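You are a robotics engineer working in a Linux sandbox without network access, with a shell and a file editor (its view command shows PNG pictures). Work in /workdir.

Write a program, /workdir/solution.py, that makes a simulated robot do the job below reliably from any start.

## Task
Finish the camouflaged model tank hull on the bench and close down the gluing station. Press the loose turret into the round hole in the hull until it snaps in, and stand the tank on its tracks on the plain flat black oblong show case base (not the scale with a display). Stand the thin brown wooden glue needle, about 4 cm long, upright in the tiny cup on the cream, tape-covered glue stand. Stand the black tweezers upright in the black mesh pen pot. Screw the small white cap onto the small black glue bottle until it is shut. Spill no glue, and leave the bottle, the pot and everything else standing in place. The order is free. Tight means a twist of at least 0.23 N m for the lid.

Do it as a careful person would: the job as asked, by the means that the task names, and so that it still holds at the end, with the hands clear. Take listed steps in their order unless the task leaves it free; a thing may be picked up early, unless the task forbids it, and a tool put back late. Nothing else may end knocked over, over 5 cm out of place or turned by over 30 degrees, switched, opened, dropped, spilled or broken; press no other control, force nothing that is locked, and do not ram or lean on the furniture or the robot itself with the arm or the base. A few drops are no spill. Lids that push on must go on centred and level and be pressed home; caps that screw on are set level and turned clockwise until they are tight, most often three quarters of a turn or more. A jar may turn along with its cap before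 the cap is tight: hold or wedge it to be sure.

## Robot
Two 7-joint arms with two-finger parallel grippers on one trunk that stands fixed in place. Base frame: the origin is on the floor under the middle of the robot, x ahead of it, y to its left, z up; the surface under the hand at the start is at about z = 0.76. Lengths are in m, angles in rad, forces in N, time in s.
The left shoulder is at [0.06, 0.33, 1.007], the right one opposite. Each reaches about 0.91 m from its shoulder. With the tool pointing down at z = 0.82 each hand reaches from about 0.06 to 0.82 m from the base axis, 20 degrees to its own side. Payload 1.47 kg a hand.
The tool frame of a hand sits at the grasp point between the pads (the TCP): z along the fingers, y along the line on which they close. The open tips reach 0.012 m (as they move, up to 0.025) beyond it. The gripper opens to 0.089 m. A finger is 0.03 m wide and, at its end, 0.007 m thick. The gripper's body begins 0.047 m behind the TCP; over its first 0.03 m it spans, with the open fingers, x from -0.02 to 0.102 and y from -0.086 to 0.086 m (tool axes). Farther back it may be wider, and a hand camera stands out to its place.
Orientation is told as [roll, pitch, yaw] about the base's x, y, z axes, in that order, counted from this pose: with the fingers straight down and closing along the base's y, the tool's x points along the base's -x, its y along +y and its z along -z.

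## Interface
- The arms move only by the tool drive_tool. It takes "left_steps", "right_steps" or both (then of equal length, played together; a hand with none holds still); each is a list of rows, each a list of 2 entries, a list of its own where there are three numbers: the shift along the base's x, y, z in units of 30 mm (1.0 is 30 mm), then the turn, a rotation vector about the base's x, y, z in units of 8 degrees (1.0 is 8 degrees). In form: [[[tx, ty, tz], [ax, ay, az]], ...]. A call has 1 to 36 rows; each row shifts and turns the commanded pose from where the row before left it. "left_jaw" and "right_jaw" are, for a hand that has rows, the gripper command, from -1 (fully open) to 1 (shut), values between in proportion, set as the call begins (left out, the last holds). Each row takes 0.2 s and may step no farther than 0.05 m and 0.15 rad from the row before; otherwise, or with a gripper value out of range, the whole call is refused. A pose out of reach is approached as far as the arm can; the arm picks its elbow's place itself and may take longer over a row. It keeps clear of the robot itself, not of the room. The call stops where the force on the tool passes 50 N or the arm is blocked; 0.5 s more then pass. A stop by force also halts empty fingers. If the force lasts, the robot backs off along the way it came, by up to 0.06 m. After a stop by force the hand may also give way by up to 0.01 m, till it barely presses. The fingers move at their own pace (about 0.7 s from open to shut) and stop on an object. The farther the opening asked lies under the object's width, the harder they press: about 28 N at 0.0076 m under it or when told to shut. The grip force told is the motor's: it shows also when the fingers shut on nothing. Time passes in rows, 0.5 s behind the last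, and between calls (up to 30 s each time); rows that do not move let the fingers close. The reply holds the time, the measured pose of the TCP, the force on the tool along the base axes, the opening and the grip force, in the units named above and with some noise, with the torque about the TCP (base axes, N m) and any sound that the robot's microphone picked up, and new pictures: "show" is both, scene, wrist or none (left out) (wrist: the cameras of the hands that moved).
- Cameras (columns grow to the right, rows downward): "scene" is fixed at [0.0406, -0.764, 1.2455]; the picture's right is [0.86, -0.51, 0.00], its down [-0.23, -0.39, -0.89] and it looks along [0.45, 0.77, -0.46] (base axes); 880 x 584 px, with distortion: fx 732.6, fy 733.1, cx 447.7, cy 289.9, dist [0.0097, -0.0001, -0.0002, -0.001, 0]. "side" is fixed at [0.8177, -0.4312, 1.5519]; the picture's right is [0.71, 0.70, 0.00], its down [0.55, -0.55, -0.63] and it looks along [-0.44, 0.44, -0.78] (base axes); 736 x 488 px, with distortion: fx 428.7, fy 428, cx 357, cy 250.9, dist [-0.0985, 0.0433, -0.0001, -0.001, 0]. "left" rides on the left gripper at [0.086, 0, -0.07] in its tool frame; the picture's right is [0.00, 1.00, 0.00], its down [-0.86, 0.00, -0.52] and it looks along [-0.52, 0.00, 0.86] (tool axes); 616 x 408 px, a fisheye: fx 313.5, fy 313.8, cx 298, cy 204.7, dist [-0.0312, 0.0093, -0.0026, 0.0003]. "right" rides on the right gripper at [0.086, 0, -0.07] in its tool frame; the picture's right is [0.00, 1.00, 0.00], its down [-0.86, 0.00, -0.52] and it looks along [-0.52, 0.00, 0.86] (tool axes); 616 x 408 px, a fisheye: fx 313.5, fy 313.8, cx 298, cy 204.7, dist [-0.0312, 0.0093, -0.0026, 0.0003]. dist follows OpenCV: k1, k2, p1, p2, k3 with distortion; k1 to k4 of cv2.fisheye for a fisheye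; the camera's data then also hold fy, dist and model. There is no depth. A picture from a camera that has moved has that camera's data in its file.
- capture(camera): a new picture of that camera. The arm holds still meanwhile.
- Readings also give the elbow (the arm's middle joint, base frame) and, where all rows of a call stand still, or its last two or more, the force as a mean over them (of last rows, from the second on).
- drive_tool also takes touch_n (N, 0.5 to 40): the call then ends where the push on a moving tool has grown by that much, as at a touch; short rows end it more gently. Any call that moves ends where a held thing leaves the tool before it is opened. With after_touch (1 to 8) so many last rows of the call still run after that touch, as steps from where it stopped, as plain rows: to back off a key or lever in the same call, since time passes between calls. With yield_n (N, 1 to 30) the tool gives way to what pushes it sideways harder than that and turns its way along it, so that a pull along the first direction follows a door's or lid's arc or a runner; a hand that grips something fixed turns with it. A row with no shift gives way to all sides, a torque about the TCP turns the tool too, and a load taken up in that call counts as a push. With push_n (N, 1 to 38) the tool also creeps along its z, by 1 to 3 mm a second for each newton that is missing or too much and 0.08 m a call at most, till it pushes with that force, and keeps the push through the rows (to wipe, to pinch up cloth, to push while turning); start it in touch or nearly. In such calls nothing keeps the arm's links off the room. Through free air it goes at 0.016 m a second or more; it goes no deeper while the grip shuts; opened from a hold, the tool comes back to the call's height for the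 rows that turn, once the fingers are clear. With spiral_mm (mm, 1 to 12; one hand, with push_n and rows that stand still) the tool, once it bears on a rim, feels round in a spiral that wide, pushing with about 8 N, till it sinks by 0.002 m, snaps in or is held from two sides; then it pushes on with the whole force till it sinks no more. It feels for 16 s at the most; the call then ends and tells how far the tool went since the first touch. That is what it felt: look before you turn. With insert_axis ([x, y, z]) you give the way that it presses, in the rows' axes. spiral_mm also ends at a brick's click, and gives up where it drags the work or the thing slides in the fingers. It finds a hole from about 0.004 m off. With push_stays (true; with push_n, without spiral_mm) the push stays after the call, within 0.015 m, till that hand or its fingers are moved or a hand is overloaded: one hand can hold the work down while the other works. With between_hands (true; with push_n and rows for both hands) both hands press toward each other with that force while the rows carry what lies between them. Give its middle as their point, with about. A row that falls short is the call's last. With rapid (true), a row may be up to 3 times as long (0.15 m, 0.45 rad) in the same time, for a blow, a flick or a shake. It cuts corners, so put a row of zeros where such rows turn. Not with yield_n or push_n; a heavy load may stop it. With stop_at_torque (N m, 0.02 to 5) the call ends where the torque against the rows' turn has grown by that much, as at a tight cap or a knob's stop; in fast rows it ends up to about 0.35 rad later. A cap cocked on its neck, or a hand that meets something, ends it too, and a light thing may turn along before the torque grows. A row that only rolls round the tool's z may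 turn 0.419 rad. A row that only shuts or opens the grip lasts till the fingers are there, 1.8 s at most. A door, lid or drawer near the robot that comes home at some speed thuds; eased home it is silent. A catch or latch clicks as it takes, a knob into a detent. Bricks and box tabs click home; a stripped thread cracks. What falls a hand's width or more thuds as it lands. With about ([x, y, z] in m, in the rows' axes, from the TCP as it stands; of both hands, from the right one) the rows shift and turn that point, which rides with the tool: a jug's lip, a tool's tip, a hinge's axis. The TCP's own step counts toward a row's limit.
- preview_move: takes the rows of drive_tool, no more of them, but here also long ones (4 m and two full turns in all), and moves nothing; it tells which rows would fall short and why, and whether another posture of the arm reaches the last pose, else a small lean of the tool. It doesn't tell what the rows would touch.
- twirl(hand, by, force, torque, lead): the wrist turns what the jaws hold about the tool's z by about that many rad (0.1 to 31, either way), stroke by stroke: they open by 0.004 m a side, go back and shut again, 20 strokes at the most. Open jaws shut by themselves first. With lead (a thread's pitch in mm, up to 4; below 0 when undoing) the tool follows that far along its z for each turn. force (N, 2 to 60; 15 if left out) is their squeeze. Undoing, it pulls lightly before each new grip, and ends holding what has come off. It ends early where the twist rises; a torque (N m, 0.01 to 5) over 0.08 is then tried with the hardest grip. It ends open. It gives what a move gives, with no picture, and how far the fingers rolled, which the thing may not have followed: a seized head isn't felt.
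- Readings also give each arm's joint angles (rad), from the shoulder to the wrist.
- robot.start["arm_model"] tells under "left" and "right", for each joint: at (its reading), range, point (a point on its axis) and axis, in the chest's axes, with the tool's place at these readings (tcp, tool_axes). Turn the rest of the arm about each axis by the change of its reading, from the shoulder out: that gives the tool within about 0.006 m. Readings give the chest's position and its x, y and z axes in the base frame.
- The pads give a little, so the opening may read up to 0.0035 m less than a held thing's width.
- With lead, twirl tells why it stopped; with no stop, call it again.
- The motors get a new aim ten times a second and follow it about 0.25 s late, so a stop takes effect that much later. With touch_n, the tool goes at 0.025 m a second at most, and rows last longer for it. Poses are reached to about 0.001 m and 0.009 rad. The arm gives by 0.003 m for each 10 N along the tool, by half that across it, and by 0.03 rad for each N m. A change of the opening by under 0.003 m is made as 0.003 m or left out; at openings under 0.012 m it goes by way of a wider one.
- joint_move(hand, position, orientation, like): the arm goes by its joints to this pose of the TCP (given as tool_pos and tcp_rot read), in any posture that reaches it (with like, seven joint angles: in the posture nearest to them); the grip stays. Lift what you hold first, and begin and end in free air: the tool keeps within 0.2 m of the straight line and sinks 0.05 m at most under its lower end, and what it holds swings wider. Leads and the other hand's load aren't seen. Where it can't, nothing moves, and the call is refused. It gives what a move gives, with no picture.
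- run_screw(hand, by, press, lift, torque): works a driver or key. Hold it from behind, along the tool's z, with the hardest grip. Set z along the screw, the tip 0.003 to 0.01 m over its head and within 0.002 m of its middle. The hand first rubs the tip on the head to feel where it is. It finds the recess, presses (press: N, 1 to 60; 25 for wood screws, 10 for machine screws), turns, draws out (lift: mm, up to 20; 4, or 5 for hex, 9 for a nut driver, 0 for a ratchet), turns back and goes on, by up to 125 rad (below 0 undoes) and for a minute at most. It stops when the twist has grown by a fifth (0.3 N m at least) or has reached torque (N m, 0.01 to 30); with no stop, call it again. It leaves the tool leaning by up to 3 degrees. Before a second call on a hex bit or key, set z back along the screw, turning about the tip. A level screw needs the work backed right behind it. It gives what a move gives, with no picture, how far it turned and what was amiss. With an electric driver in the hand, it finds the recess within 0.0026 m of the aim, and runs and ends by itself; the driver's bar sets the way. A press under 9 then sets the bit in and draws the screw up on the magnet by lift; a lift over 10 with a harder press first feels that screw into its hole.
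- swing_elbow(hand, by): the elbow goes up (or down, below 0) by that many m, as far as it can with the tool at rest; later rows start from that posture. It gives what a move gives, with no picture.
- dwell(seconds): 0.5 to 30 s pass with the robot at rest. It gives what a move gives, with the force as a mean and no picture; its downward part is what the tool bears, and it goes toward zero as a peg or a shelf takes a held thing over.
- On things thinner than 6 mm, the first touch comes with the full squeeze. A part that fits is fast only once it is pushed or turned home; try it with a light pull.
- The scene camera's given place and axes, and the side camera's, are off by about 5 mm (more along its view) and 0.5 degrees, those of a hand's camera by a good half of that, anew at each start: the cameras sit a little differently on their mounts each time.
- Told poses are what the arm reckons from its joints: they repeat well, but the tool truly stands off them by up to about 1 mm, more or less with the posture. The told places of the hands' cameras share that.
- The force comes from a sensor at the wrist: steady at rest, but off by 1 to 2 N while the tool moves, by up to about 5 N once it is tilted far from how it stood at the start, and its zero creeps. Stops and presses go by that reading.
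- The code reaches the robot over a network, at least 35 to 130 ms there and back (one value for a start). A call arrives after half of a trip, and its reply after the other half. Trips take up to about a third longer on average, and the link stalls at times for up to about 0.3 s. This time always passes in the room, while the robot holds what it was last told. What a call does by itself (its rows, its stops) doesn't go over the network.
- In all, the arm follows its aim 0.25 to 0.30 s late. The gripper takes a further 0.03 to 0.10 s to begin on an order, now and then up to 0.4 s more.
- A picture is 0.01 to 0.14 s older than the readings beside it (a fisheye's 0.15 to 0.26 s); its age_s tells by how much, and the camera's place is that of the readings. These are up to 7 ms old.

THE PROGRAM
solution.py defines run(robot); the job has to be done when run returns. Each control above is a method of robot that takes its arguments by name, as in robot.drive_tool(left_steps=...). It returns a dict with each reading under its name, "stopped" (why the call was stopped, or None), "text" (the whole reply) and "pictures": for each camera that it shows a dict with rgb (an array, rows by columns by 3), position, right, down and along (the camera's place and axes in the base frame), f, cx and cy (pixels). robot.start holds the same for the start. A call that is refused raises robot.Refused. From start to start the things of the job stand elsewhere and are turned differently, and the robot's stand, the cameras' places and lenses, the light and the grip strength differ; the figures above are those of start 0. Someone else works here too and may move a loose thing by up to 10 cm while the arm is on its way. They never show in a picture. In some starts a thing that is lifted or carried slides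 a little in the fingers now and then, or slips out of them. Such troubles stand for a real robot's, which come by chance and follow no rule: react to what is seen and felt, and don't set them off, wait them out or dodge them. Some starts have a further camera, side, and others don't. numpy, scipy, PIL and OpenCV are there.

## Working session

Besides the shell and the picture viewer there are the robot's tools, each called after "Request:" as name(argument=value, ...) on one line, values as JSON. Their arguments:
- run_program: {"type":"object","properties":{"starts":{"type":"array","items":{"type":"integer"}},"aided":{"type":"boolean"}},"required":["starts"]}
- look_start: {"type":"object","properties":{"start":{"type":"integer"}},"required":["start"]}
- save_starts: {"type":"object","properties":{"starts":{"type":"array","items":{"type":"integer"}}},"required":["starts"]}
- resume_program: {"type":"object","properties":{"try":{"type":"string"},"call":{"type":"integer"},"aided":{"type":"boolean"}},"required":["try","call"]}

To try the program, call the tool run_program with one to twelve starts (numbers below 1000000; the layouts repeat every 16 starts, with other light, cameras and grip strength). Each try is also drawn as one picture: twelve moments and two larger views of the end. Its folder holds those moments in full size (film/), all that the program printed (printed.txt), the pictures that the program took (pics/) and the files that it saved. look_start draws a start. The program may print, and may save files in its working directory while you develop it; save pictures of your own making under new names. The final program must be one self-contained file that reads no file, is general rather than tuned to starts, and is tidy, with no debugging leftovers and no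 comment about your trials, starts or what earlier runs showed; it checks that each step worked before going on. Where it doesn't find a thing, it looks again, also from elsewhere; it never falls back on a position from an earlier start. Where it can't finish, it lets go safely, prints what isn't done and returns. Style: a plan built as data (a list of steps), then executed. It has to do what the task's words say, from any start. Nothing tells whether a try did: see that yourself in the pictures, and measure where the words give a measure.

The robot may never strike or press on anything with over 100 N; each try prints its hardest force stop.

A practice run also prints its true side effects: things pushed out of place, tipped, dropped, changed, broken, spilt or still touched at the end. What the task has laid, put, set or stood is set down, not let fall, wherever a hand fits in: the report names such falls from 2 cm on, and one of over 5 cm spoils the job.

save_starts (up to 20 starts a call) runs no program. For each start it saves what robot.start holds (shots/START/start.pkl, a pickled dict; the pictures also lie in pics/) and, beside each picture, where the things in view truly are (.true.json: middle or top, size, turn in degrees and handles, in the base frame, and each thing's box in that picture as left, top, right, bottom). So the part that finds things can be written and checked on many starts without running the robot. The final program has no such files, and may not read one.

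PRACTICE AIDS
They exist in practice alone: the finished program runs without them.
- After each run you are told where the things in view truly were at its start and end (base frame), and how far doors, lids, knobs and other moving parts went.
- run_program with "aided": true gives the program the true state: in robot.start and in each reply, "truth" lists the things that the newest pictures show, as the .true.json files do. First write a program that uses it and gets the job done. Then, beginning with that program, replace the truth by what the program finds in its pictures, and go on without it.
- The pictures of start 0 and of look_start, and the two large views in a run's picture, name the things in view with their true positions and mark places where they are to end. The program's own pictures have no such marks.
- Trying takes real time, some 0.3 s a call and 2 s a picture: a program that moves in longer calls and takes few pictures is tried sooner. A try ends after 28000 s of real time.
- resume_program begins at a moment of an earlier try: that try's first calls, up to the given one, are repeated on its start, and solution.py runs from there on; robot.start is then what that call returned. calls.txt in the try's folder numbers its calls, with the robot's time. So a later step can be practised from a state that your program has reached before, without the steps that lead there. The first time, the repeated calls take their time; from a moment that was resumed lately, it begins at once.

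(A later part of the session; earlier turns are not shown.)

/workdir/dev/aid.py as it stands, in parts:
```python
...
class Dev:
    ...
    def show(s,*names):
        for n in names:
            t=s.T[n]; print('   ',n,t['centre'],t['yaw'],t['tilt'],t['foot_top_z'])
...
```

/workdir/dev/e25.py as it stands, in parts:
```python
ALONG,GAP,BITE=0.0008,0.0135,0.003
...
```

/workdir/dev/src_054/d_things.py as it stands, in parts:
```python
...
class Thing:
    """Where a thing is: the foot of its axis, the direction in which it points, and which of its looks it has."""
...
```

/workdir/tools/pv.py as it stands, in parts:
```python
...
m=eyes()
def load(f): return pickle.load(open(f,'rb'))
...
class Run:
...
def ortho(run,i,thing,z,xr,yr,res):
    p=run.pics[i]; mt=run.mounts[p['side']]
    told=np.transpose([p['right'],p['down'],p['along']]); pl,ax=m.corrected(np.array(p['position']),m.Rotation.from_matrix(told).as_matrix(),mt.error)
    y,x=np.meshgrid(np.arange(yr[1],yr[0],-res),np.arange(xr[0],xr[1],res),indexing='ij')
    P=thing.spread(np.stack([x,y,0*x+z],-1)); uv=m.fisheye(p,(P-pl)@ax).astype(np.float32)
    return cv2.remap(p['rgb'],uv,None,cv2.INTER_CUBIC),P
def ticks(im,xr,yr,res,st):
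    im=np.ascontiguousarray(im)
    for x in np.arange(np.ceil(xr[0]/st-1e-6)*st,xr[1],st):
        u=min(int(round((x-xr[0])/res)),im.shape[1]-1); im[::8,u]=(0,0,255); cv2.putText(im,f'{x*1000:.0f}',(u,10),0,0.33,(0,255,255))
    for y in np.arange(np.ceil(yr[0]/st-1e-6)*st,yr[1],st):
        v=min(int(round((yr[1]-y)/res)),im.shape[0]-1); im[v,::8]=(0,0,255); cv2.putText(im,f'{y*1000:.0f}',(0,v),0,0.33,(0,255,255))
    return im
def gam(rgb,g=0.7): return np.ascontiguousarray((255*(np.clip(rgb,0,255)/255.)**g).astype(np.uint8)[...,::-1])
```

```bash
cd /workdir && cat src/f_job.py
```

```text
# ------------------------------------------------------------------------- taking and carrying

CAP_WIDTH, TURRET_WIDTH = 0.0172, 0.0335
PEG_PLAY, PEG_LENGTH = 0.0012, 0.0048       # of the turret in its hole
TIGHT = 0.29                                # N m; the cap needs 0.23
TIP = 0.0252                                # from the TCP to the ends of the nearly shut fingers


@dataclass
class Grip:
    """How a thing is taken.  The lowest corner of the fingertips goes to the point (along, up) of the thing."""
    along: float
    up: float
    slants: list                            # (heading from the thing's direction, tilt, cost)
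    gap: float
    width: float                            # the opening when it is held
    bite: float = None                      # if the fingers feel for the bench: how far they press on after that
    pitch: float = 0.0                      # by how much the thing is tipped toward the heading before it is put down
    groping: float = math.inf


def spare(along, width, bite, headings=(0, math.pi), up=0.0):
    """A grip that feels its way down, whatever lies under the thing or beside it."""
    slants = [(heading, tilt * DEG, 4) for heading in headings for tilt in (25, -25, 38, -38)]
    return Grip(along, up, slants, width + 0.008, width, bite, groping=5)


def tipping(along, width, headings, pitch=90 * DEG):
    """A grip from the side, by which the thing can be tipped over."""
    return Grip(along, 0.002, [(heading, 66 * DEG, 0) for heading in headings], width + 0.012, width, pitch=pitch)


UPRIGHT = [(0, 0, 0), (math.pi, 0, 0)]
BY_THE_TAIL = [(0, tilt * DEG, 0) for tilt in (50, 38, 25, 12, 0)] + [(math.pi, -tilt * DEG, 0) for tilt in (25, 12, 0)]

# For each form, the grip by which the thing is taken for its job.
GRIPS = {
    "cap": [Grip(0, 0.004, [(heading, 0, 0) for heading in circle(12)], 0.033, CAP_WIDTH)],
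    "turret": [Grip(0, 0.0075, UPRIGHT, 0.042, TURRET_WIDTH)],
    "tank": [Grip(0, DECK + 0.002, UPRIGHT, 0.046, TURRET_WIDTH)],
    "tweezers": [Grip(-0.056, 0, BY_THE_TAIL, 0.02, 0.0028, -0.0005)],
    "flat tweezers": [Grip(-0.056, 0, BY_THE_TAIL, 0.02, 0.0082, 0.001)],
    "needle": [Grip(0.0008, 0, [(0, 63 * DEG, 0), (0, 57 * DEG, 2.5), (0, 49 * DEG, 5)], 0.0135, 0.0035, 0.003)],
}

# And those by which it is laid out afresh if that won't do.
TURRET_SPARES = [spare(-0.004, TURRET_WIDTH, -0.004, up=-0.004), spare(0.055, 0.003, -0.002, up=-0.004)]
SPARE_GRIPS = {
    "cap": [spare(0, CAP_WIDTH, -0.003, circle(12))],
    "lying cap": [tipping(-0.005, CAP_WIDTH, [0]), spare(0, CAP_WIDTH, -0.002)],
    "upturned cap": [tipping(0, CAP_WIDTH, circle(12)), spare(0, CAP_WIDTH, -0.003, circle(12))],
    "turret": TURRET_SPARES,
    "turret on the hull": TURRET_SPARES,
    "upturned turret": [tipping(-0.002, TURRET_WIDTH, [math.pi], 108 * DEG), *TURRET_SPARES],
    "tank": [spare(0, TURRET_WIDTH, None, up=DECK + 0.002)],
    "tweezers": [spare(along, 0.0028, -0.0005) for along in (-0.035, -0.01, 0.015)],
    "flat tweezers": [spare(along, 0.0082, 0.001) for along in (-0.035, -0.015, 0.005)],
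    "needle": [spare(0, 0.0035, 0.002)],
}


class Hold:
    """A thing in a hand, which took it by the grip at the pose."""

    def __init__(self, name, thing, grip, pose):
        across = tool_axes(pose)[:, 1]
        self.thing = replace(thing, place=thing.place + across * (across @ (pose[:3] - thing.point(grip.along))))
        self.name, self.grip, self.pose = name, grip, pose
        self.balls = np.c_[self.in_tool(self.thing.spread(BALLS[name][:, :3])), BALLS[name][:, 3]]

    def in_tool(self, points):
        return (points - self.pose[:3]) @ tool_axes(self.pose)

    def standing(self, point, angle):
        """The pose in which the thing's foot is at the point, turned to the angle."""
        return Thing(point, angle).like(self.thing, self.pose)

    def on_end(self, along, up, point, heading, lean=0.0):
        """The pose in which the thing stands on its point (along, up), its top leaning back from the heading."""
        side = np.sign(math.cos(self.pose[3] - self.thing.angle))
        tilt = self.pose[4] - side * math.pi / 2 + lean
        return pose_for(point, heading, tilt, self.in_tool(self.thing.point(along, up)))

    def laid(self, point, angle):
        """The pose in which the thing, turned to the angle and tipped by the grip's pitch, comes down at the point."""
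        pose = pose_for(point, self.standing(point, angle)[3], self.pose[4] - self.grip.pitch, self.in_tool(self.thing.place))
        balls = carried(self.balls, pose[:3], tool_axes(pose))
        return moved(pose, UP * (point[2] - min(balls[:, 2] - balls[:, 3])))

    def left_at(self, pose):
        """The thing as it will lie on the bench if it is let go at the pose."""
        foot = pose[:3] + tool_axes(pose) @ self.in_tool(self.thing.place)
        return Thing(level(foot, BENCH), pose[3] + (0 if self.grip.pitch else self.thing.angle - self.pose[3]), self.thing.form)


def pinching(point, heading, tilt):
    """The pose that brings the lowest corner of the fingertips to the point."""
    return pose_for(point, heading, tilt, (-0.0148 * np.sign(tilt), 0, TIP))


def grip_ways(grips, thing, hands):
    ways = []
    for grip in grips.get(thing.form, []):
        for turned, tilt, cost in grip.slants:
            pose = pinching(thing.point(grip.along, grip.up), thing.angle + turned, tilt)
            poses = [overhead(thing.place, pose[3]), moved(pose, UP * 0.035), pose]
            ways += [Way(hand, poses, grip.gap, cost, grip, grip.groping) for hand in hands]
    return ways


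def take(bench, name, way):
    """From the way's first pose, go down to the thing, which may lie on top of something, and shut the fingers."""
    hand, grip, (_, above, pose) = way.hand, way.grip, way.poses
    bench.forms[name] = FORMS.get(name, [name])
    hand.set_gap(way.gap)
    hand.go(above)
    hand.touch(pose if grip.bite is None else moved(pose, -UP * 0.004), 2.5)
    higher = max(hand.place[2] - pose[2] - 0.0015, 0)
    if higher > 0.027:
        raise Setback(f"the hand met something on its way down to the {name}")
    if grip.bite:
        hand.line(moved(hand.pose, -UP * grip.bite))
    hand.set_gap(0)
    if not 0.5 < hand.gap / grip.width < 1.5:
        raise Setback(f"the fingers shut to {hand.gap:.4f} m, which is not the {name}")
    thing = bench.things.pop(name)
    hand.hold = Hold(name, replace(thing, place=thing.point(0, higher)), grip, hand.pose)


def fetch(bench, name, grips, placings, target=None):
    """Take the thing by a grip that suits one of the placings, and return the hand.

    That hand first looks at their target with the heading of the placing, so that its camera's errors cancel.
    """
    def sequel(route):
        hand, pose, grip = route.way.hand, route.way.poses[-1], route.way.grip
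        hold, room = Hold(name, bench.things[name], grip, pose), bench.room(name)
        ways = feasible(bench.room(name, target), cleared(room, placings(hand, hold), grip.width, hold.balls))
        routes = hand.direct_routes(room, ways, pose, route.trail[-1], grip.width, hold.balls)
        return min(routes or hand.joint_routes(room, ways), key=lambda other: other.cost, default=None)

    def sequel_cost(route):
        best = sequel(route)
        return best.cost + 15 * best.by_joints if best else math.inf

    hands = bench.hands
    if target:
        routes = bench.plan(grip_ways(grips, bench.things[name], hands), name, then=sequel_cost)
        hands = [bench.inspect(target, sequel(routes[0]).way)]
    way = bench.approach(name, lambda thing: grip_ways(grips, thing, hands), then=sequel_cost)
    take(bench, name, way)
    return way.hand


def handy_places(bench, name):
    """Bare places near the thing at which it would be easy to take, with what speaks against each."""
    thing, room, bare = bench.things[name], bench.room(name), bareness(bench.views)
    grips = {thing.form: (GRIPS.get(thing.form) or SPARE_GRIPS[thing.form])[:1]}
    points = np.mgrid[0.2:0.7:0.01, -0.5:0.5:0.01, :1].reshape(3, -1).T + UP * BENCH
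    free = np.minimum(bare(points), room.clearance(np.pad(points, ((0, 0), (0, 1)))[:, None]))
    costs = 10 * norm(points - thing.place) + penalty(free, 0.025, 0.06)
    places = []
    for _ in range(6):
        point, cost = points[costs.argmin()], costs.min()
        costs[norm(points - point) < 0.06] = np.inf
        for there in (Thing(point, thing.angle + turned, thing.form) for turned in circle(8)):
            cramped = penalty(min(bare(there.spread(BALLS[name][:, :3])) - BALLS[name][:, 3]), 0.002, 0.02)
            routes = [route for hand in bench.hands if np.isfinite(cost + cramped)
                      for route in hand.joint_routes(room, feasible(room, grip_ways(grips, there, [hand])))]
            if routes:
                places.append((cost + cramped + min(route.cost for route in routes), there))
    return sorted(places, key=lambda place: place[0])[:16]


def lay_out(bench, name):
    """Move a thing that is hard to take as it lies to a handy place, tipping it over if it has to be."""
    def placings(hand, hold):
        poses = [(hold.laid(there.place, there.angle), cost) for cost, there in places]
        return [Way(hand, [moved(pose, UP * 0.03), pose], hold.grip.gap, cost) for pose, cost in poses]

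    places = handy_places(bench, name)
    hand = fetch(bench, name, SPARE_GRIPS, placings)
    way = bench.reach(placings(hand, hand.hold))
    if not hand.touch(moved(way.poses[1], -UP * 0.015), 2):
        raise Setback(f"there was nothing under the {name}")
    bench.things[name] = hand.hold.left_at(hand.pose)
    release(hand, way.gap)


def carry(bench, name, target, placings):
    """Take the thing to the first pose of one of the placings at the target, and return that way."""
    def at_target(hand, hold):
        return placings(hand, hold, bench.things[target])

    bench.where(target)
    for _ in range(3):
        bench.park(bench.inspect(name))
        thing, untaken = bench.things[name], bench.untaken.pop(name, None)
        if thing.form in GRIPS and not (untaken and thing.close_to(untaken)):
            break
        lay_out(bench, name)
    try:
        hand = fetch(bench, name, GRIPS, at_target, target)
    except Setback:
        bench.untaken[name] = bench.things[name]
        raise
    return bench.reach(at_target(hand, hand.hold), target)


def release(hand, gap):
    hand.hold = None
    hand.set_gap(gap)
    hand.go(moved(hand.pose, UP * 0.05))
    hand.set_gap(WIDE_OPEN)


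def peck(hand, pose, play, depth):
    """Feel for a hole whose rim the load would meet at the pose: first on the rim, then where it is likeliest to be.

    The pecks are light and the load is lifted between them, so that what has the hole isn't dragged.
    """
    def sinks(spot, rim):
        if not hand.touch(moved(pose, spot - UP * (depth + 0.008)), step=0.001):
            raise Setback(f"there was nothing under the {hand.hold.name}")
        return hand.place[2] < rim - 0.7 * depth

    spots = np.mgrid[-4:4.1:0.25, -4:4.1:0.25, :1].reshape(3, -1).T * play
    chance, near = np.exp(-norm(spots) / play), norm(spots[:, None] - spots) < play
    aside, heights = tool_axes(pose)[:, 1] * 5 * play, []
    hand.go(raised(moved(pose, aside), hand.place[2]))
    if sinks(aside, pose[2]):
        return
    for _ in range(40):
        heights.append(hand.place[2])
        chance[norm((pose[:3] + spots - hand.place)[:, :2]) < play] *= 0.2
        rim, spot = np.median(heights), spots[(near @ chance).argmax()]
        above = moved(pose, spot + UP * (rim + 0.003 - pose[2]))
        hand.line(raised(hand.pose, above[2]), above)
        unloaded = hand.read("wrist_force")[2]
        hand.line(moved(above, -UP * 0.005), step=0.0025)
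        if hand.read("wrist_force")[2] < unloaded + 1 and sinks(spot, rim):
            return
    raise Setback(f"the {hand.hold.name} would not go in")


# ------------------------------------------------------------------------------------- the steps

def set_cap(bench):
    """Set the cap on the bottle's neck and turn it onto the thread."""
    stroke = 195 * DEG

    def placings(hand, hold, bottle):
        poses = [hold.standing(bottle.point(0, BOTTLE_TOP), angle) for angle in circle(12)]
        return [Way(hand, [moved(pose, UP * 0.02), pose, pose - [0, 0, 0.01, stroke, 0]], hold.grip.width) for pose in poses]

    way = carry(bench, "cap", "bottle", placings)
    hand = way.hand
    peck(hand, way.poses[1], 0.001, 0.01)
    hand.press([[0, 0, 0, 0, 0, -stroke / 24]] * 24, 18)
    release(hand, 0.033)
    return Thing(level(hand.place, BENCH))


def twist(hand, axis):
    """The clockwise moment on the hand about the upright line through the point."""
    return -hand.read("moment")[2] - np.cross(hand.place - axis, hand.read("wrist_force"))[2]


def wrench(hand, first, axis, stroke):
    """Turn the cap in strokes from the first pose; tells whether the hand on the bottle came to feel it tight."""
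    for _ in range(12):
        hand.go(first)
        slack = twist(hand.other, axis)
        hand.set_gap(0)
        if abs(hand.gap - CAP_WIDTH) > 0.002:
            return False
        for _ in range(6):
            hand.drive([[0, 0, 0, 0, 0, -stroke / 24]] * 4, about=(axis - hand.place).tolist())
            if twist(hand.other, axis) - slack > TIGHT:
                return True
        hand.set_gap(0.028)
    return False


def tighten_cap(bench):
    """One hand holds the bottle low down while the other turns the cap, stroke by stroke, till it is tight."""
    name, stroke = "capped bottle", 0.7

    def nip(bottle, up, heading, tilt):
        return pinching(bottle.point(0, up) + compass(heading) * 0.004 * np.sign(tilt), heading, tilt)

    def holdings(bottle):
        poses = [nip(bottle, 0.018, heading, tilt * DEG) for heading in circle(24) for tilt in (65, 58)]
        return [Way(hand, [overhead(bottle.place, pose[3], 0.22), moved(pose, UP * 0.07), pose], 0.04)
                for hand in bench.hands for pose in poses]

    def turnings(bottle, hands):
        ways = []
        for heading in circle(24):
            for tilt in np.array([-45, -35, -28, 42, 52, 62]) * DEG:
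                first, last = (nip(bottle, 0.058, heading + side * stroke / 2, tilt) for side in (1, -1))
                ways += [Way(hand, [moved(first, -tool_axes(first)[:, 2] * 0.05), first, last], 0.028) for hand in hands]
        return ways

    def partner_cost(route):
        costs, balls = partners[route.way.hand.other]
        holder = route.way.hand.balls(route.trail[-1], 0.027)
        return (costs + crowding(balls, holder).max(-1)).min() if len(costs) else math.inf

    partners = {}
    for hand in bench.hands:
        routes = hand.joint_routes(bench.room(), feasible(bench.room(name), turnings(bench.where(name), [hand])))
        partners[hand] = (np.array([route.cost for route in routes]),
                          np.array([hand.balls(route.trail[::4], 0.028) for route in routes]))
    way = bench.approach(name, holdings, then=partner_cost)
    holder, hand, bottle = way.hand, way.hand.other, bench.things[name]
    holder.set_gap(way.gap)
    holder.go(way.poses[1], moved(way.poses[2], UP * 0.025))
    if holder.touch(way.poses[2], 4) and holder.place[2] > way.poses[2][2] + 0.003:
        raise Setback("the hand met something on its way down to the bottle")
    holder.set_gap(0)
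    if abs(holder.gap - 0.0265) > 0.003:
        raise Setback("the hand did not get hold of the bottle")
    hand.set_gap(0.028)
    back, first, _ = bench.reach(turnings(bottle, [hand]), name).poses
    tight = wrench(hand, first, bottle.point(0, 0.068), stroke)
    hand.set_gap(0.028)
    hand.go(first, back)
    bench.park(hand)
    if not tight:
        raise Setback("the cap did not get tight")
    release(holder, 0.04)
    return bottle


def set_turret(bench):
    """Set the turret's peg into the hole, with the gun forward if the arm can."""
    def placings(hand, hold, hull):
        poses = [hold.standing(hull.point(0, DECK), hull.angle + turned) for turned in (0, math.pi)]
        return [Way(hand, [moved(pose, UP * 0.016), moved(pose, UP * 0.005)], hold.grip.width, cost) for pose, cost in zip(poses, (0, 3))]

    way = carry(bench, "turret", "hull", placings)
    peck(way.hand, moved(way.poses[1], -UP * 0.005), PEG_PLAY, PEG_LENGTH)
    release(way.hand, 0.046)
    return bench.things["hull"]


def press_turret(bench):
    """Press on the turret with the shut fingers, then lift it a little: once it has snapped in, the hull comes along."""
    way = bench.approach("tank", lambda tank: grip_ways(GRIPS, tank, bench.hands))
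    hand, tank, (_, above, pose) = way.hand, bench.things["tank"], way.poses
    for _ in range(3):
        hand.go(above)
        hand.set_gap(0)
        if not hand.touch(pose):
            raise Setback("there was no turret under the fingers")
        hand.press(np.zeros((12, 6)), 34)
        hand.go(above)
        unloaded = hand.lift()
        take(bench, "tank", way)
        bench.things["tank"], seat = tank, hand.pose
        hand.go(moved(seat, UP * 0.01))
        if unloaded - hand.lift() > 0.65:
            hand.touch(moved(seat, -UP * 0.002))
            release(hand, 0.046)
            return tank
        peck(hand, moved(pose, UP * PEG_LENGTH), PEG_PLAY, PEG_LENGTH)
        release(hand, 0.046)
    raise Setback("the turret did not snap in")


def stand_tank(bench):
    """Lift the tank by its turret and set it down in the middle of the show case base."""
    def placings(hand, hold, case):
        poses = [hold.standing(case.point(0, CASE_TOP), case.angle + turned) for turned in (0, math.pi)]
        return [Way(hand, [moved(pose, UP * 0.016), pose], hold.grip.width) for pose in poses]

    way = carry(bench, "tank", "case", placings)
    hand, pose = way.hand, way.poses[1]
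    if not hand.touch(moved(pose, -UP * 0.008)):
        raise Setback("the tank did not come to stand on the base")
    release(hand, 0.046)
    return bench.things["case"]


def stand_tweezers(bench):
    """Lower the tweezers, tips first, to the floor of the pot, and let them lean on its rim."""
    def placings(hand, hold, pot):
        return [Way(hand, [hold.on_end(0.07, 0.0045, pot.point(0, up) - compass(heading) * aside * np.sign(lean), heading, lean)
                           for aside, up in ((0, POT_TOP + 0.02), (0.011, POT_FLOOR))], 0.02)
                for heading in circle(12) for lean in (12 * DEG, -12 * DEG)]

    way = carry(bench, "tweezers", "pot", placings)
    hand, (above, pose) = way.hand, way.poses
    hand.go(pose + (above - pose) * 0.9, step=0.01)
    if not hand.touch(moved(pose, -UP * 0.01), 2) or hand.place[2] > pose[2] + 0.012:
        raise Setback("the tweezers did not come to the floor of the pot")
    release(hand, 0.02)
    return bench.things["pot"]


def stand_needle(bench):
    """Lower the needle, pin first, till it is just off the cup's floor, leaning a little toward the near rim."""
    def placings(hand, hold, cup):
        ways = []
        for heading in circle(24):
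            for lean in (9 * DEG, -9 * DEG):
                toward = -compass(heading) * np.sign(lean)
                tips = cup.point(0, CUP_DEPTH + 0.015), cup.point(0, CUP_DEPTH), cup.point(0, 0.002) + 0.001 * toward
                ways.append(Way(hand, [hold.on_end(0.0288, 0.001, tip, heading, lean) for tip in tips], 0.0135, 3 + 3 * toward[0]))
        return ways

    way = carry(bench, "needle", "cup", placings)
    way.hand.go(*way.poses[1:], step=0.008)
    release(way.hand, 0.0135)
    return bench.things["cup"]


@dataclass
class Step:
    """A step works on its target and returns where the result, which takes the target's place, has to show."""
    name: str
    do: callable
    target: str
    result: str
    needs: str = None                       # the step that has to be done first


PLAN = [
    Step("set the cap on the bottle", set_cap, "bottle", "capped bottle"),
    Step("screw the cap tight", tighten_cap, "capped bottle", "capped bottle", needs="set the cap on the bottle"),
    Step("stand the tweezers in the pen pot", stand_tweezers, "pot", "filled pot"),
    Step("stand the needle in the glue cup", stand_needle, "cup", "filled cup"),
    Step("set the turret into the hull", set_turret, "hull", "tank"),
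    Step("press the turret home", press_turret, "tank", "tank", needs="set the turret into the hull"),
    Step("stand the tank on the show case base", stand_tank, "case", "tank on its base", needs="press the turret home"),
]


def work(bench, step):
    """Do the step and check its result.

    A thing that slips on the way may still have come to where it belongs; only with the turret, that doesn't show.
    """
    try:
        expected = step.do(bench)
    except Slip as slip:
        if step.result == "tank":
            raise
        print(f"setback, {step.name}: {slip}")
        bench.stand_clear()
        expected = bench.things[step.target]
    bench.confirm(step.target, step.result, expected)


def attempt(bench, step, done):
    """Try the step once, note in done how things stand, and take the hands away; tells whether to try again at once."""
    bench.tried.clear()
    again = False
    try:
        work(bench, step)
        done.add(step.name)
        print(f"done: {step.name}")
    except Missing as missing:
        print(f"setback, {step.name}: {missing}")
        for earlier in PLAN:
            if earlier.result in missing.args:
                done.discard(earlier.name)
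                bench.things.pop(earlier.result, None)
    except Setback as setback:
        print(f"setback, {step.name}: {setback}")
        bench.mishaps += bench.tried
        again = True
    try:
        bench.stand_clear()
    except Setback as setback:
        print(f"setback on standing clear: {setback}")
    return again


def run(robot):
    bench, done = Bench(robot), set()
    try:
        bench.search("curing box", "bottle", "pot", "case", "hull", "cup", "turret", "cap", "tweezers", "needle")
    except Setback as setback:
        print(f"setback on looking round: {setback}")
    for step in PLAN * 3:
        if step.name not in done and (not step.needs or step.needs in done):
            for _ in range(3):
                if not attempt(bench, step, done):
                    break
    for step in PLAN:
        if step.name not in done:
            print(f"not done: {step.name}")
```

```bash
cd /workdir && cat dev/e25.py; cat /tmp/t3.py; cat tools/pv.py; ls runs/055_start46; cat runs/055_start46/printed.txt; cat dev/resume_base.py; cat dev/trace.py
```

```text
ALONG,GAP,BITE=0.0008,0.0135,0.003
def run(robot):
    bench=Bench(resumed(robot)); hand=bench.hands[1]; look=hand.pose
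    needle=Thing(np.array([0.2745,0.0883,BENCH]),-18*DEG); pose=pinching(needle.point(ALONG),needle.angle,63*DEG)
    hand.picture()
    hand.set_gap(GAP); hand.go(moved(pose,UP*0.035)); hand.touch(moved(pose,-UP*0.004),2.5)
    print('TOUCH',np.round(hand.place-pose[:3],4),hand.read('wrist_force'))
    hand.line(moved(hand.pose,-UP*BITE)); print('BITE',np.round(hand.place-pose[:3],4),hand.read('wrist_force'))
    hand.set_gap(0); print('SHUT',hand.gap,np.round(hand.place-pose[:3],4),hand.read('wrist_force'))
    hand.go(moved(pose,UP*0.035),moved(look,-0.03*compass(needle.angle))); hand.picture(); print('GAP',hand.gap)
import sys; sys.path.insert(0,'/workdir/tools')
from pv import *
rows=[]
for path,idx,t in (('runs/054_start46',(33,31,34),m.Thing(np.array([0.2745,0.0883,0.76]),-18*m.DEG)),('runs/054_start45',(33,34,37),m.Thing(np.array([0.2748,0.0973,0.76]),-27*m.DEG))):
    r=Run(path); xr,yr,res=(-0.025,0.025),(-0.02,0.02),0.0001
    rows.append(np.hstack([ticks(gam(ortho(r,i,t,0.0005,xr,yr,res)[0],1.0),xr,yr,res,0.01) for i in idx]))
cv2.imwrite('view/show.png',np.vstack(rows))
"""offline perception data"""
import sys,glob,pickle,types,os,numpy as np,cv2,math
sys.path.insert(0,'/workdir/tools'); sys.path.insert(0,'/workdir/dev')
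from mont import mont
np.set_printoptions(suppress=True,linewidth=170)
def eyes():
    m=types.ModuleType('sol'); sys.modules['sol']=m
    src=''.join(open('/workdir/src/'+f).read() for f in ('a_head.py','b_arm.py','d_things.py','d2_eyes.py'))
    src+=open('/workdir/dev/truth.py').read()
    exec(compile(src,'sol','exec'),m.__dict__); return m
m=eyes()
def load(f): return pickle.load(open(f,'rb'))
def runs(pat='runs/03[015]_start*'): return sorted(glob.glob(pat))
_c={}
def truth(p): return {t['name']+('' if 'centre' in t else '^'):t for t in p['state'].get('truth') or []}
class Run:
        s.path=path; s.files=sorted(glob.glob(path+'/[0-9]*_v.pkl')); s.pics=[load(f) for f in s.files]; s.n=8 if int(os.path.basename(path)[:3])<37 else 10
        s.mounts={}
        for side in('left','right'):
            s.mounts[side]=m.Mount([p for p in s.pics[:s.n] if p['side']==side])
        s.T0={}
        for p in s.pics[:s.n]: s.T0.update(truth(p))
    def view(s,i): return m.View(s.pics[i],s.mounts[s.pics[i]['side']])
    def true(s,i,name): return m.true_thing(truth(s.pics[i]),name)
    def closeups(s,name):
        """indices of pictures aimed at the thing"""
        out=[]
        for i,p in enumerate(s.pics):
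            t=s.true(i,name)
            if i>=s.n and t and np.hypot(*(np.array(p['position'])-t.place)[:2])<0.012 and p['position'][2]-t.place[2]<0.29:
                T=truth(p); hull,tur=T.get('model tank hull'),T.get('model turret')
                built=hull and tur and np.hypot(*np.subtract(hull['centre'],tur['centre'])[:2])<0.04
                if name in('hull','turret') and built or name=='tank' and not built: continue
                if name=='cap' and t.place[2]>0.8: continue
                if name in('cup','pot') and s.true(i,'filled '+name): continue
                if name=='case' and hull and hull['centre'][2]>0.778: continue
                out.append(i)
        return out
def ortho(run,i,thing,z,xr,yr,res):
    p=run.pics[i]; mt=run.mounts[p['side']]
    told=np.transpose([p['right'],p['down'],p['along']]); pl,ax=m.corrected(np.array(p['position']),m.Rotation.from_matrix(told).as_matrix(),mt.error)
    y,x=np.meshgrid(np.arange(yr[1],yr[0],-res),np.arange(xr[0],xr[1],res),indexing='ij')
    P=thing.spread(np.stack([x,y,0*x+z],-1)); uv=m.fisheye(p,(P-pl)@ax).astype(np.float32)
    return cv2.remap(p['rgb'],uv,None,cv2.INTER_CUBIC),P
def ticks(im,xr,yr,res,st):
    im=np.ascontiguousarray(im)
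    for x in np.arange(np.ceil(xr[0]/st-1e-6)*st,xr[1],st):
        u=min(int(round((x-xr[0])/res)),im.shape[1]-1); im[::8,u]=(0,0,255); cv2.putText(im,f'{x*1000:.0f}',(u,10),0,0.33,(0,255,255))
    for y in np.arange(np.ceil(yr[0]/st-1e-6)*st,yr[1],st):
        v=min(int(round((yr[1]-y)/res)),im.shape[0]-1); im[v,::8]=(0,0,255); cv2.putText(im,f'{y*1000:.0f}',(0,v),0,0.33,(0,255,255))
    return im
def gam(rgb,g=0.7): return np.ascontiguousarray((255*(np.clip(rgb,0,255)/255.)**g).astype(np.uint8)[...,::-1])
000_v.pkl
001_v.pkl
calls.txt
film
film.png
pics
printed.txt
solution.py
trace.txt
TOUCH [0.0007 0.0003 0.0003] [-0.6 -0.3  1.1]
BITE [0.0008 0.0006 0.0002] [-1.5 -1.4  8. ]
SHUT 0.0036 [ 0.0011  0.0003 -0.    ] [-0.4 -1.   7.4]
GAP 0.0036

ARM_MODEL={'left': {'at': [0.66846, -0.35971, -0.27925, 2.19213, -0.10088, 1.29783, -2.70823], 'range': [[-3.05433, 3.05433], [-2.02458, 2.05949], [-3.05433, 3.05433], [-0.05236, 3.15905], [-3.05433, 3.05433], [-1.65806, 3.10669], [-3.05433, 3.05433]], 'point': [[0.06, 0.33, 0.0], [0.06, 0.33, 0.0], [-0.021, 0.3939, 0.2742], [0.0251, 0.376, 0.292], [0.3466, 0.2358, 0.2739], [0.3466, 0.2358, 0.2739], [0.4155, 0.2039, 0.1769]], 'axis': [[0.0, 0.0, -1.0], [0.6197, 0.7848, 0.0], [0.2763, -0.2182, -0.936], [0.3932, 0.9143, -0.0971], [-0.8739, 0.4044, 0.2697], [0.42, 0.9075, -0.0001], [0.0001, 0.0, 1.0]], 'slides': [False, False, False, False, False, False, False], 'tcp': [0.4155, 0.2039, 0.0271], 'tool_axes': [[-1.0, 0.0, 0.0001], [0.0, 1.0, 0.0], [-0.0001, 0.0, -1.0]]}, 'right': {'at': [1.05558, -0.36565, -0.37158, 2.02615, -0.13073, 1.46136, -2.42199], 'range': [[-3.05433, 3.05433], [-2.02458, 2.05949], [-3.05433, 3.05433], [-0.05236, 3.15905], [-3.05433, 3.05433], [-1.65806, 3.10669], [-3.05433, 3.05433]], 'point': [[0.06, -0.33, 0.0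], [0.06, -0.33, 0.0], [0.0084, -0.4212, 0.2736], [0.0475, -0.3908, 0.2911], [0.3162, -0.168, 0.3293], [0.3162, -0.168, 0.3293], [0.3731, -0.118, 0.2321]], 'axis': [[0.0, 0.0, 1.0], [-0.8702, 0.4927, 0.0], [-0.1762, -0.3112, 0.9339], [-0.6437, 0.7541, 0.1299], [0.7463, 0.6562, -0.1115], [-0.6603, 0.751, 0.0003], [-0.0019, -0.0012, -1.0]], 'slides': [False, False, False, False, False, False, False], 'tcp': [0.3728, -0.1181, 0.0823], 'tool_axes': [[-1.0, -0.0017, 0.0019], [-0.0017, 1.0, -0.0012], [-0.0019, -0.0012, -1.0]]}}
def resumed(robot):
    st=dict(robot.start); st['arm_model']=ARM_MODEL
    class P:
        start=st; Refused=robot.Refused
        def __getattr__(s,n): return getattr(robot,n)
    return P()

# ---- development: trace
import builtins
def print(*a,**k):
    with open('trace.txt','a') as f: builtins.print(*a,file=f,**k)
    if not str(a[0]).startswith('  ') and not str(a[0]).startswith('done'): builtins.print(*a,**k)
def _trace():
    v0=Hand.travel
    def travel(self,room,route):
        r=v0(self,room,route)
        if not r: print('   barred',self.side,route.by_joints,np.round(route.way.poses[0],3),self.readings.get('text','')[:200] if not route.by_joints else '')
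        elif abs(self.joints-route.trail[12 if route.by_joints else 36]).max()>0.4: print('   posture off',np.round(self.joints,2),np.round(route.trail[12 if route.by_joints else 36],2))
        return r
    Hand.travel=travel
    def pp(p): return '%s %s'%(np.round(p[:3],4),np.round(p[3:]/DEG))
    r0=Bench.reach
    def reach(self,ways,*touching,then=None):
        t=time.process_time(); w=r0(self,ways,*touching,then=then)
        print('   reach',touching,w.hand.side,pp(w.poses[0]),'->',pp(w.poses[-1]) if len(w.poses)>1 else '','cost %.1f cpu %.1f t %.0f'%(w.cost,time.process_time()-t,w.hand.readings['time_s']))
        if w.hand.hold and SHOOT: w.hand.picture()
        return w
    Bench.reach=reach
    t0=Hand.touch
    ln0=Hand.line
    def line(self,*poses,step=None,**k):
        F=self.read('wrist_force'); r=ln0(self,*poses,step=step,**k)
        if step==0.0025: print('   peck',pp(self.pose),'dF %.1f'%(self.read('wrist_force')-F)[2])
        return r
    Hand.line=line
    def touch(self,pose,force=3.0,step=0.002):
        r=t0(self,pose,force,step); print('   touch',r,pp(self.pose),'aim z %.4f'%pose[2],'F',self.read('wrist_force'),'gap',self.gap); return r
    Hand.touch=touch
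    p0=Hand.press
    def press(self,rows,force):
        r=p0(self,rows,force); print('   press',pp(self.pose),'F',self.read('wrist_force')); return r
    Hand.press=press
    c0=Hand.call
    def call(self,control,**k):
        r=c0(self,control,**k)
        if r.get('stopped') and 'as was asked' not in r['stopped']: print('   STOPPED',control,r['stopped'],pp(self.pose),'t %.0f'%r['time_s'])
        if r.get('heard'): print('   heard',r['heard'],'t %.0f'%r['time_s'])
        return r
    Hand.call=call
    li0=Hand.lift
    def lift(self):
        r=li0(self); print('   lift',r); return r
    Hand.lift=lift
    g0=Hand.set_gap
    def set_gap(self,gap):
        g0(self,gap)
        if gap==0: print('   shut',self.side,self.gap,pp(self.pose),'F',self.read('wrist_force'))
    Hand.set_gap=set_gap
    N=[0]; last={}; now={}
    def picture(hand):
        hand.call('dwell',seconds=0.5); rep=hand.robot.capture(camera=hand.side); d=dict(rep['pictures'][hand.side])
        d['state']={k:v for k,v in hand.readings.items() if k not in('pictures','text','arm_model')}; d['state']['truth']=rep.get('truth'); d['side']=hand.side; d['held']=hand.hold.name if hand.hold else None
        if 'rgb' in d: pickle.dump(d,open('%03d_%s.pkl'%(N[0],'held' if hand.hold else 'v'),'wb'))
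        T={t['name']+('' if 'centre' in t else '^'):t for t in rep.get('truth') or []}; now.update(T)
        for k,t in T.items():
            if 'centre' in t and 'yaw' in t and not any(w in k for w in('wheel','stowage','hatch','scrap','card')):
                o=last.get(k)
                if o and (norm(np.subtract(o['centre'],t['centre']))>0.0025 or abs(wrap((o['yaw']-t['yaw'])*DEG))>0.07): print('      [%d t=%.0f] %s: %s %s -> %s %s tilt %s'%(N[0],hand.readings['time_s'],k,o['centre'],o['yaw'],t['centre'],t['yaw'],t['tilt'])); last[k]=t
                elif not o: last[k]=t
        N[0]+=1
        return d
    Hand.picture=picture
    def versus(name,seen):
        t=true_ref(now,name)
        if not seen: return 'None'
        return '%s %.0f'%(np.round(seen.place[:2],4),seen.angle/DEG)+(' err %s %.1f'%(np.round((seen.place-t.place)[:2]*1e3,1),wrap(seen.angle-t.angle)/DEG*(LOOKS[name].turns>1)) if t else '')
    global found,located
    f0,l0,th0=found,located,Look.thing; score=[0]
    def thing(self,s,*a): score[0]=s.score; return th0(self,s,*a)
    Look.thing=thing
    def base(forms): return min(forms,key=len)
    def found(forms,views,room,vain):
        r=f0(forms,views,room,vain); print('   found',r.form if r else forms,'%.2f'%score[0],versus(base(forms),r)); return r
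    def located(forms,view,expected):
        r=l0(forms,view,expected); print('   located [%d]'%(N[0]-1),r.form if r else forms,'%.2f'%score[0] if r else [[round(s.score,2) for s in LOOKS[n].sightings(view,expected.spot,0.03,3)] for n in forms],versus(base(forms),r)); return r
    global handy_places
    h0=handy_places
    def handy_places(b,n):
        t=time.process_time(); r=h0(b,n); print('   handy cpu %.1f'%(time.process_time()-t),[(round(float(c),1),*np.round(x.place[:2],2).tolist(),round(x.angle/DEG)) for c,x in r[:6]]); return r
    global twist
    w0=twist
    def twist(h,a):
        r=w0(h,a); print('   twist %.3f'%r); return r
SHOOT=False
_trace()
```

```bash
cd /workdir && export OMP_NUM_THREADS=1 && cat > tools/ba2.py <<'EOF'
import sys; sys.path.insert(0,'/workdir/tools')
from pv import *
r=Run('runs/054_start46'); t=m.Thing(np.array([0.2745,0.0883,0.76]),-18*m.DEG)
rows=[]
for path in sys.argv[1:]:
    r.pics=[load(f) for f in sorted(glob.glob(path+'/[0-9]*.pkl'))]
    xr,yr,res=(-0.025,0.025),(-0.02,0.02),0.0001
    rows.append(np.hstack([ticks(gam(ortho(r,i,t,0.0005,xr,yr,res)[0],1.0),xr,yr,res,0.01) for i in range(len(r.pics))]))
cv2.imwrite('view/show.png',np.vstack(rows))
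EOF
python3 tools/ba2.py runs/055_start46
```

```text
(no output)
```

View /workdir/view/show.png

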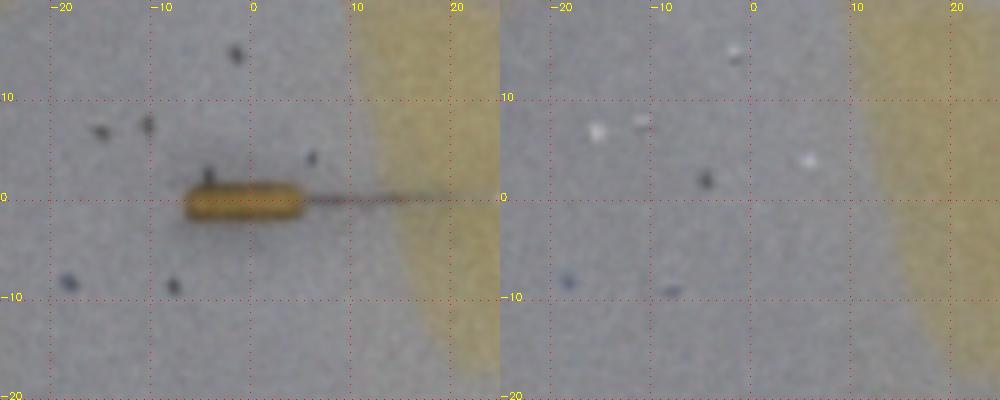

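```bash
cd /workdir && cat tools/mka.sh; sed -i '1s/.*/ALONG,GAP,BITE=0.0035,0.011,0.003/' dev/e25.py && cat dev/resume_base.py dev/e25.py > /tmp/x.py && tools/mka.sh /tmp/x.py && tail -12 solution.py
```

```text
#!/bin/bash
cd /workdir; cat src/a_head.py src/b_arm.py src/c_hand.py src/d_things.py src/d2_eyes.py src/e_bench.py src/f_job.py dev/truth.py dev/trace.py $@ > solution.py; python -m py_compile solution.py
    return P()
ALONG,GAP,BITE=0.0035,0.011,0.003
ALONG,GAP,BITE=0.0008,0.0135,0.003
def run(robot):
    bench=Bench(resumed(robot)); hand=bench.hands[1]; look=hand.pose
    needle=Thing(np.array([0.2745,0.0883,BENCH]),-18*DEG); pose=pinching(needle.point(ALONG),needle.angle,63*DEG)
    hand.picture()
    hand.set_gap(GAP); hand.go(moved(pose,UP*0.035)); hand.touch(moved(pose,-UP*0.004),2.5)
    print('TOUCH',np.round(hand.place-pose[:3],4),hand.read('wrist_force'))
    hand.line(moved(hand.pose,-UP*BITE)); print('BITE',np.round(hand.place-pose[:3],4),hand.read('wrist_force'))
    hand.set_gap(0); print('SHUT',hand.gap,np.round(hand.place-pose[:3],4),hand.read('wrist_force'))
    hand.go(moved(pose,UP*0.035),moved(look,-0.03*compass(needle.angle))); hand.picture(); print('GAP',hand.gap)
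```

Request:
resume_program(try="runs/054_start46", call=249)

```text
start 46: the program ran to its end; ended at 422 s after 10 calls; force stops 0; side effects: chip tipped; glue needle is still touched; picture: runs/056_start46/film.png
truly, at the start (base frame, m): model tank hull middle [0.43, 0.169, 0.771], turned 161.0 degrees; case top [0.256, 0.253, 0.773], turned -64.0 degrees; glue needle middle [0.273, 0.175, 0.762], turned -90.0 degrees; glue cup top [0.331, 0.009, 0.779], turned -90.0 degrees; black tweezers middle [0.201, -0.209, 0.764], turned -85.0 degrees; pen pot top [0.583, -0.211, 0.764], turned 180.0 degrees; lens glue bottle middle [0.413, -0.244, 0.796], turned 124.0 degrees; curing box power switch middle [0.495, -0.315, 0.866], turned to 8.0 degrees (shut 8.0, open -8.0); lid middle [0.48, -0.17, 0.768], turned -90.0 degrees; model stowage box middle [0.405, 0.08, 0.761], turned 20.0 degrees; used foil sheet middle [0.36, -0.162, 0.76], its own corners [[0.309, -0.143, 0.76], [0.323, -0.201, 0.76], [0.41, -0.181, 0.76], [0.397, -0.122, 0.76]], 100% lying open; pen pot middle [0.583, -0.211, 0.809], turned 180.0 degrees; curing box start button middle [0.495, -0.44, 0.867], slid to -0.0 (shut 0.0, open 0.004); foil snippet middle [0.416, 0.058, 0.76], its own corners [[0.408, 0.067, 0.76], [0.406, 0.051, 0.76], [0.424, 0.049, 0.76], [0.426, 0.065, 0.76]], 100% lying open; foil offcut middle [0.458, 0.051, 0.76], its own corners [[0.43, 0.091, 0.76], [0.439, 0.007, 0.76], [0.483, 0.011, 0.76], [0.485, 0.097, 0.76]], 100% lying open; curing box middle [0.55, -0.38, 0.812], turned -90.0 degrees
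truly, at the end (base frame, m): model tank hull middle [0.43, 0.169, 0.771], turned 161.0 degrees; case top [0.256, 0.253, 0.773], turned -64.0 degrees; glue needle middle [0.217, 0.105, 0.793], turned -33.0 degrees; glue cup top [0.331, 0.009, 0.779], turned -90.0 degrees; black tweezers middle [0.598, -0.234, 0.832], turned 121.0 degrees; pen pot top [0.584, -0.212, 0.764], turned 179.0 degrees; lens glue bottle middle [0.416, -0.243, 0.796], turned 117.0 degrees; taped glue stand middle [0.327, 0.011, 0.779], turned -97.0 degrees; show case middle [0.256, 0.253, 0.767], turned -64.0 degrees; rolled tape scrap middle [0.362, 0.016, 0.762], turned 7.0 degrees; model road wheel middle [0.376, 0.023, 0.762], turned -69.0 degrees; model hatch middle [0.365, -0.007, 0.765], turned -40.0 degrees; model stowage box middle [0.405, 0.08, 0.761], turned 20.0 degrees; model hatch middle [0.377, -0.001, 0.765], turned 40.0 degrees; model stowage box middle [0.365, -0.019, 0.766], turned -61.0 degrees; model hatch middle [0.374, -0.011, 0.765], turned 7.0 degrees
truly, parts that move: curing box power switch turns from 8 (shut) to -8 (open) degrees: 8 at the start, 8 to 8 on the way, 8 at the end; curing box start button slides from 0 (shut) to 4 (open) mm: -0 at the start, -0 to -0 on the way, -0 at the end
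TOUCH [0.0009 0.0013 0.0004] [-0.6  0.1  0.8]
BITE [0.001  0.0018 0.0002] [-1.1 -0.9  7.5]
SHUT 0.0036 [0.0009 0.0015 0.0001] [-0.9 -0.7  7.3]
GAP 0.0036
```

```bash
cd /workdir && sed -i '1,2d' dev/e25.py && head -3 dev/e25.py && cat > tools/e25.sh <<'EOF'
#!/bin/bash
cd /workdir; (cat dev/resume_base.py; echo; echo "ALONG,GAP,BITE=$1"; cat dev/e25.py) > /tmp/x.py; tools/mka.sh /tmp/x.py; grep -n "^ALONG" solution.py
EOF
chmod +x tools/e25.sh; tools/e25.sh 0.0035,0.011,0.003
```

```text
def run(robot):
    bench=Bench(resumed(robot)); hand=bench.hands[1]; look=hand.pose
    needle=Thing(np.array([0.2745,0.0883,BENCH]),-18*DEG); pose=pinching(needle.point(ALONG),needle.angle,63*DEG)
1874:ALONG,GAP,BITE=0.0035,0.011,0.003
```

Request:
resume_program(try="runs/054_start46", call=249)

```text
start 46: the program ran to its end; ended at 422 s after 10 calls; force stops 0; side effects: chip tipped; glue needle is still touched; picture: runs/057_start46/film.png
truly, at the start (base frame, m): model tank hull middle [0.43, 0.169, 0.771], turned 161.0 degrees; case top [0.256, 0.253, 0.773], turned -64.0 degrees; glue needle middle [0.273, 0.175, 0.762], turned -90.0 degrees; glue cup top [0.331, 0.009, 0.779], turned -90.0 degrees; black tweezers middle [0.201, -0.209, 0.764], turned -85.0 degrees; pen pot top [0.583, -0.211, 0.764], turned 180.0 degrees; lens glue bottle middle [0.413, -0.244, 0.796], turned 124.0 degrees; curing box power switch middle [0.495, -0.315, 0.866], turned to 8.0 degrees (shut 8.0, open -8.0); lid middle [0.48, -0.17, 0.768], turned -90.0 degrees; model stowage box middle [0.405, 0.08, 0.761], turned 20.0 degrees; used foil sheet middle [0.36, -0.162, 0.76], its own corners [[0.309, -0.143, 0.76], [0.323, -0.201, 0.76], [0.41, -0.181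, 0.76], [0.397, -0.122, 0.76]], 100% lying open; pen pot middle [0.583, -0.211, 0.809], turned 180.0 degrees; curing box start button middle [0.495, -0.44, 0.867], slid to -0.0 (shut 0.0, open 0.004); foil snippet middle [0.416, 0.058, 0.76], its own corners [[0.408, 0.067, 0.76], [0.406, 0.051, 0.76], [0.424, 0.049, 0.76], [0.426, 0.065, 0.76]], 100% lying open; foil offcut middle [0.458, 0.051, 0.76], its own corners [[0.43, 0.091, 0.76], [0.439, 0.007, 0.76], [0.483, 0.011, 0.76], [0.485, 0.097, 0.76]], 100% lying open; curing box middle [0.55, -0.38, 0.812], turned -90.0 degrees
truly, at the end (base frame, m): model tank hull middle [0.43, 0.169, 0.771], turned 161.0 degrees; case top [0.256, 0.253, 0.773], turned -64.0 degrees; glue needle middle [0.216, 0.106, 0.794], turned -37.0 degrees; glue cup top [0.331, 0.009, 0.779], turned -90.0 degrees; black tweezers middle [0.598, -0.234, 0.832], turned 121.0 degrees; pen pot top [0.584, -0.212, 0.764], turned 179.0 degrees; lens glue bottle middle [0.416, -0.243, 0.796], turned 117.0 degrees; taped glue stand middle [0.327, 0.011, 0.779], turned -97.0 degrees; show case middle [0.256, 0.253, 0.767], turned -64.0 degrees; rolled tape scrap middle [0.362, 0.016, 0.762], turned 7.0 degrees; model road wheel middle [0.376, 0.023, 0.762], turned -69.0 degrees; model hatch middle [0.365, -0.007, 0.765], turned -40.0 degrees; model stowage box middle [0.405, 0.08, 0.761], turned 20.0 degrees; model hatch middle [0.377, -0.001, 0.765], turned 40.0 degrees; model stowage box middle [0.365, -0.019, 0.766], turned -61.0 degrees; model hatch middle [0.374, -0.011, 0.765], turned 7.0 degrees
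truly, parts that move: curing box power switch turns from 8 (shut) to -8 (open) degrees: 8 at the start, 8 to 8 on the way, 8 at the end; curing box start button slides from 0 (shut) to 4 (open) mm: -0 at the start, -0 to -0 on the way, -0 at the end
TOUCH [0.001  0.0003 0.0003] [-0.4  0.3  0.9]
BITE [0.001  0.0004 0.0001] [-1.8 -2.   7.9]
SHUT 0.0036 [ 0.0013  0.0011 -0.0001] [-1.  -0.2  7.5]
GAP 0.0036
```

```bash
cd /workdir && export OMP_NUM_THREADS=1 && python3 tools/ba2.py runs/056_start46 runs/057_start46
```

```text
(no output)
```

View /workdir/view/show.png

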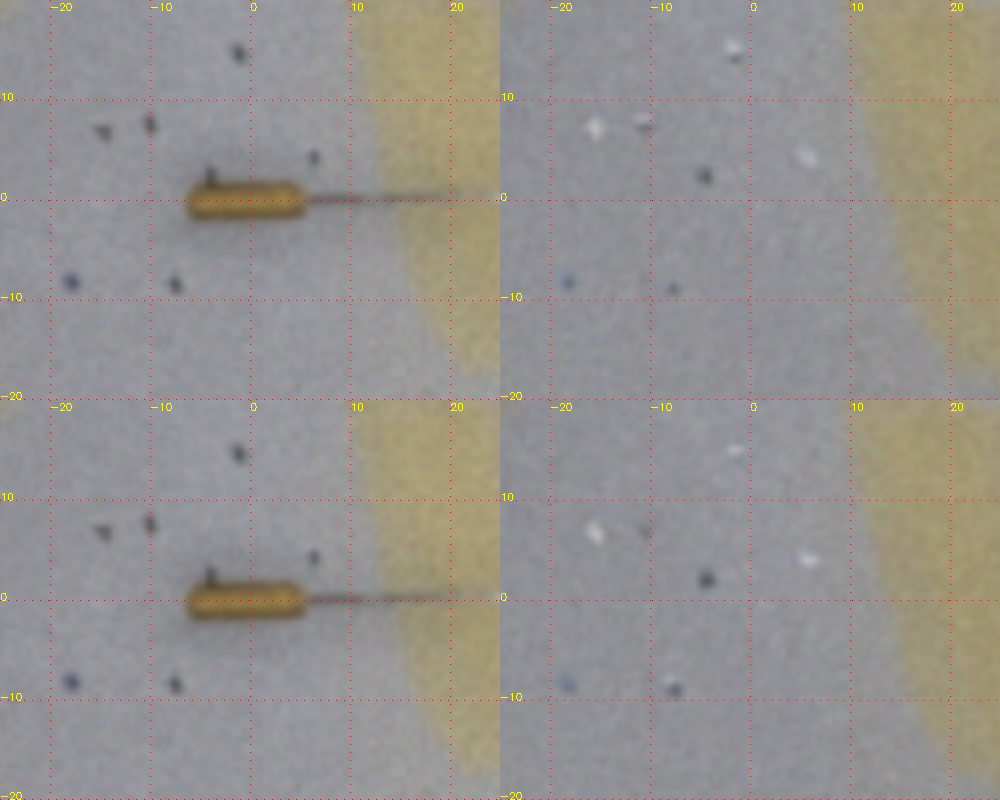

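```bash
cd /workdir && (cat dev/resume_base.py; printf '\ndef run(robot):\n    robot.dwell(seconds=1)\n') > /tmp/x.py; tools/mka.sh /tmp/x.py; tail -3 solution.py
```

```text
def run(robot):
    robot.dwell(seconds=1)
```

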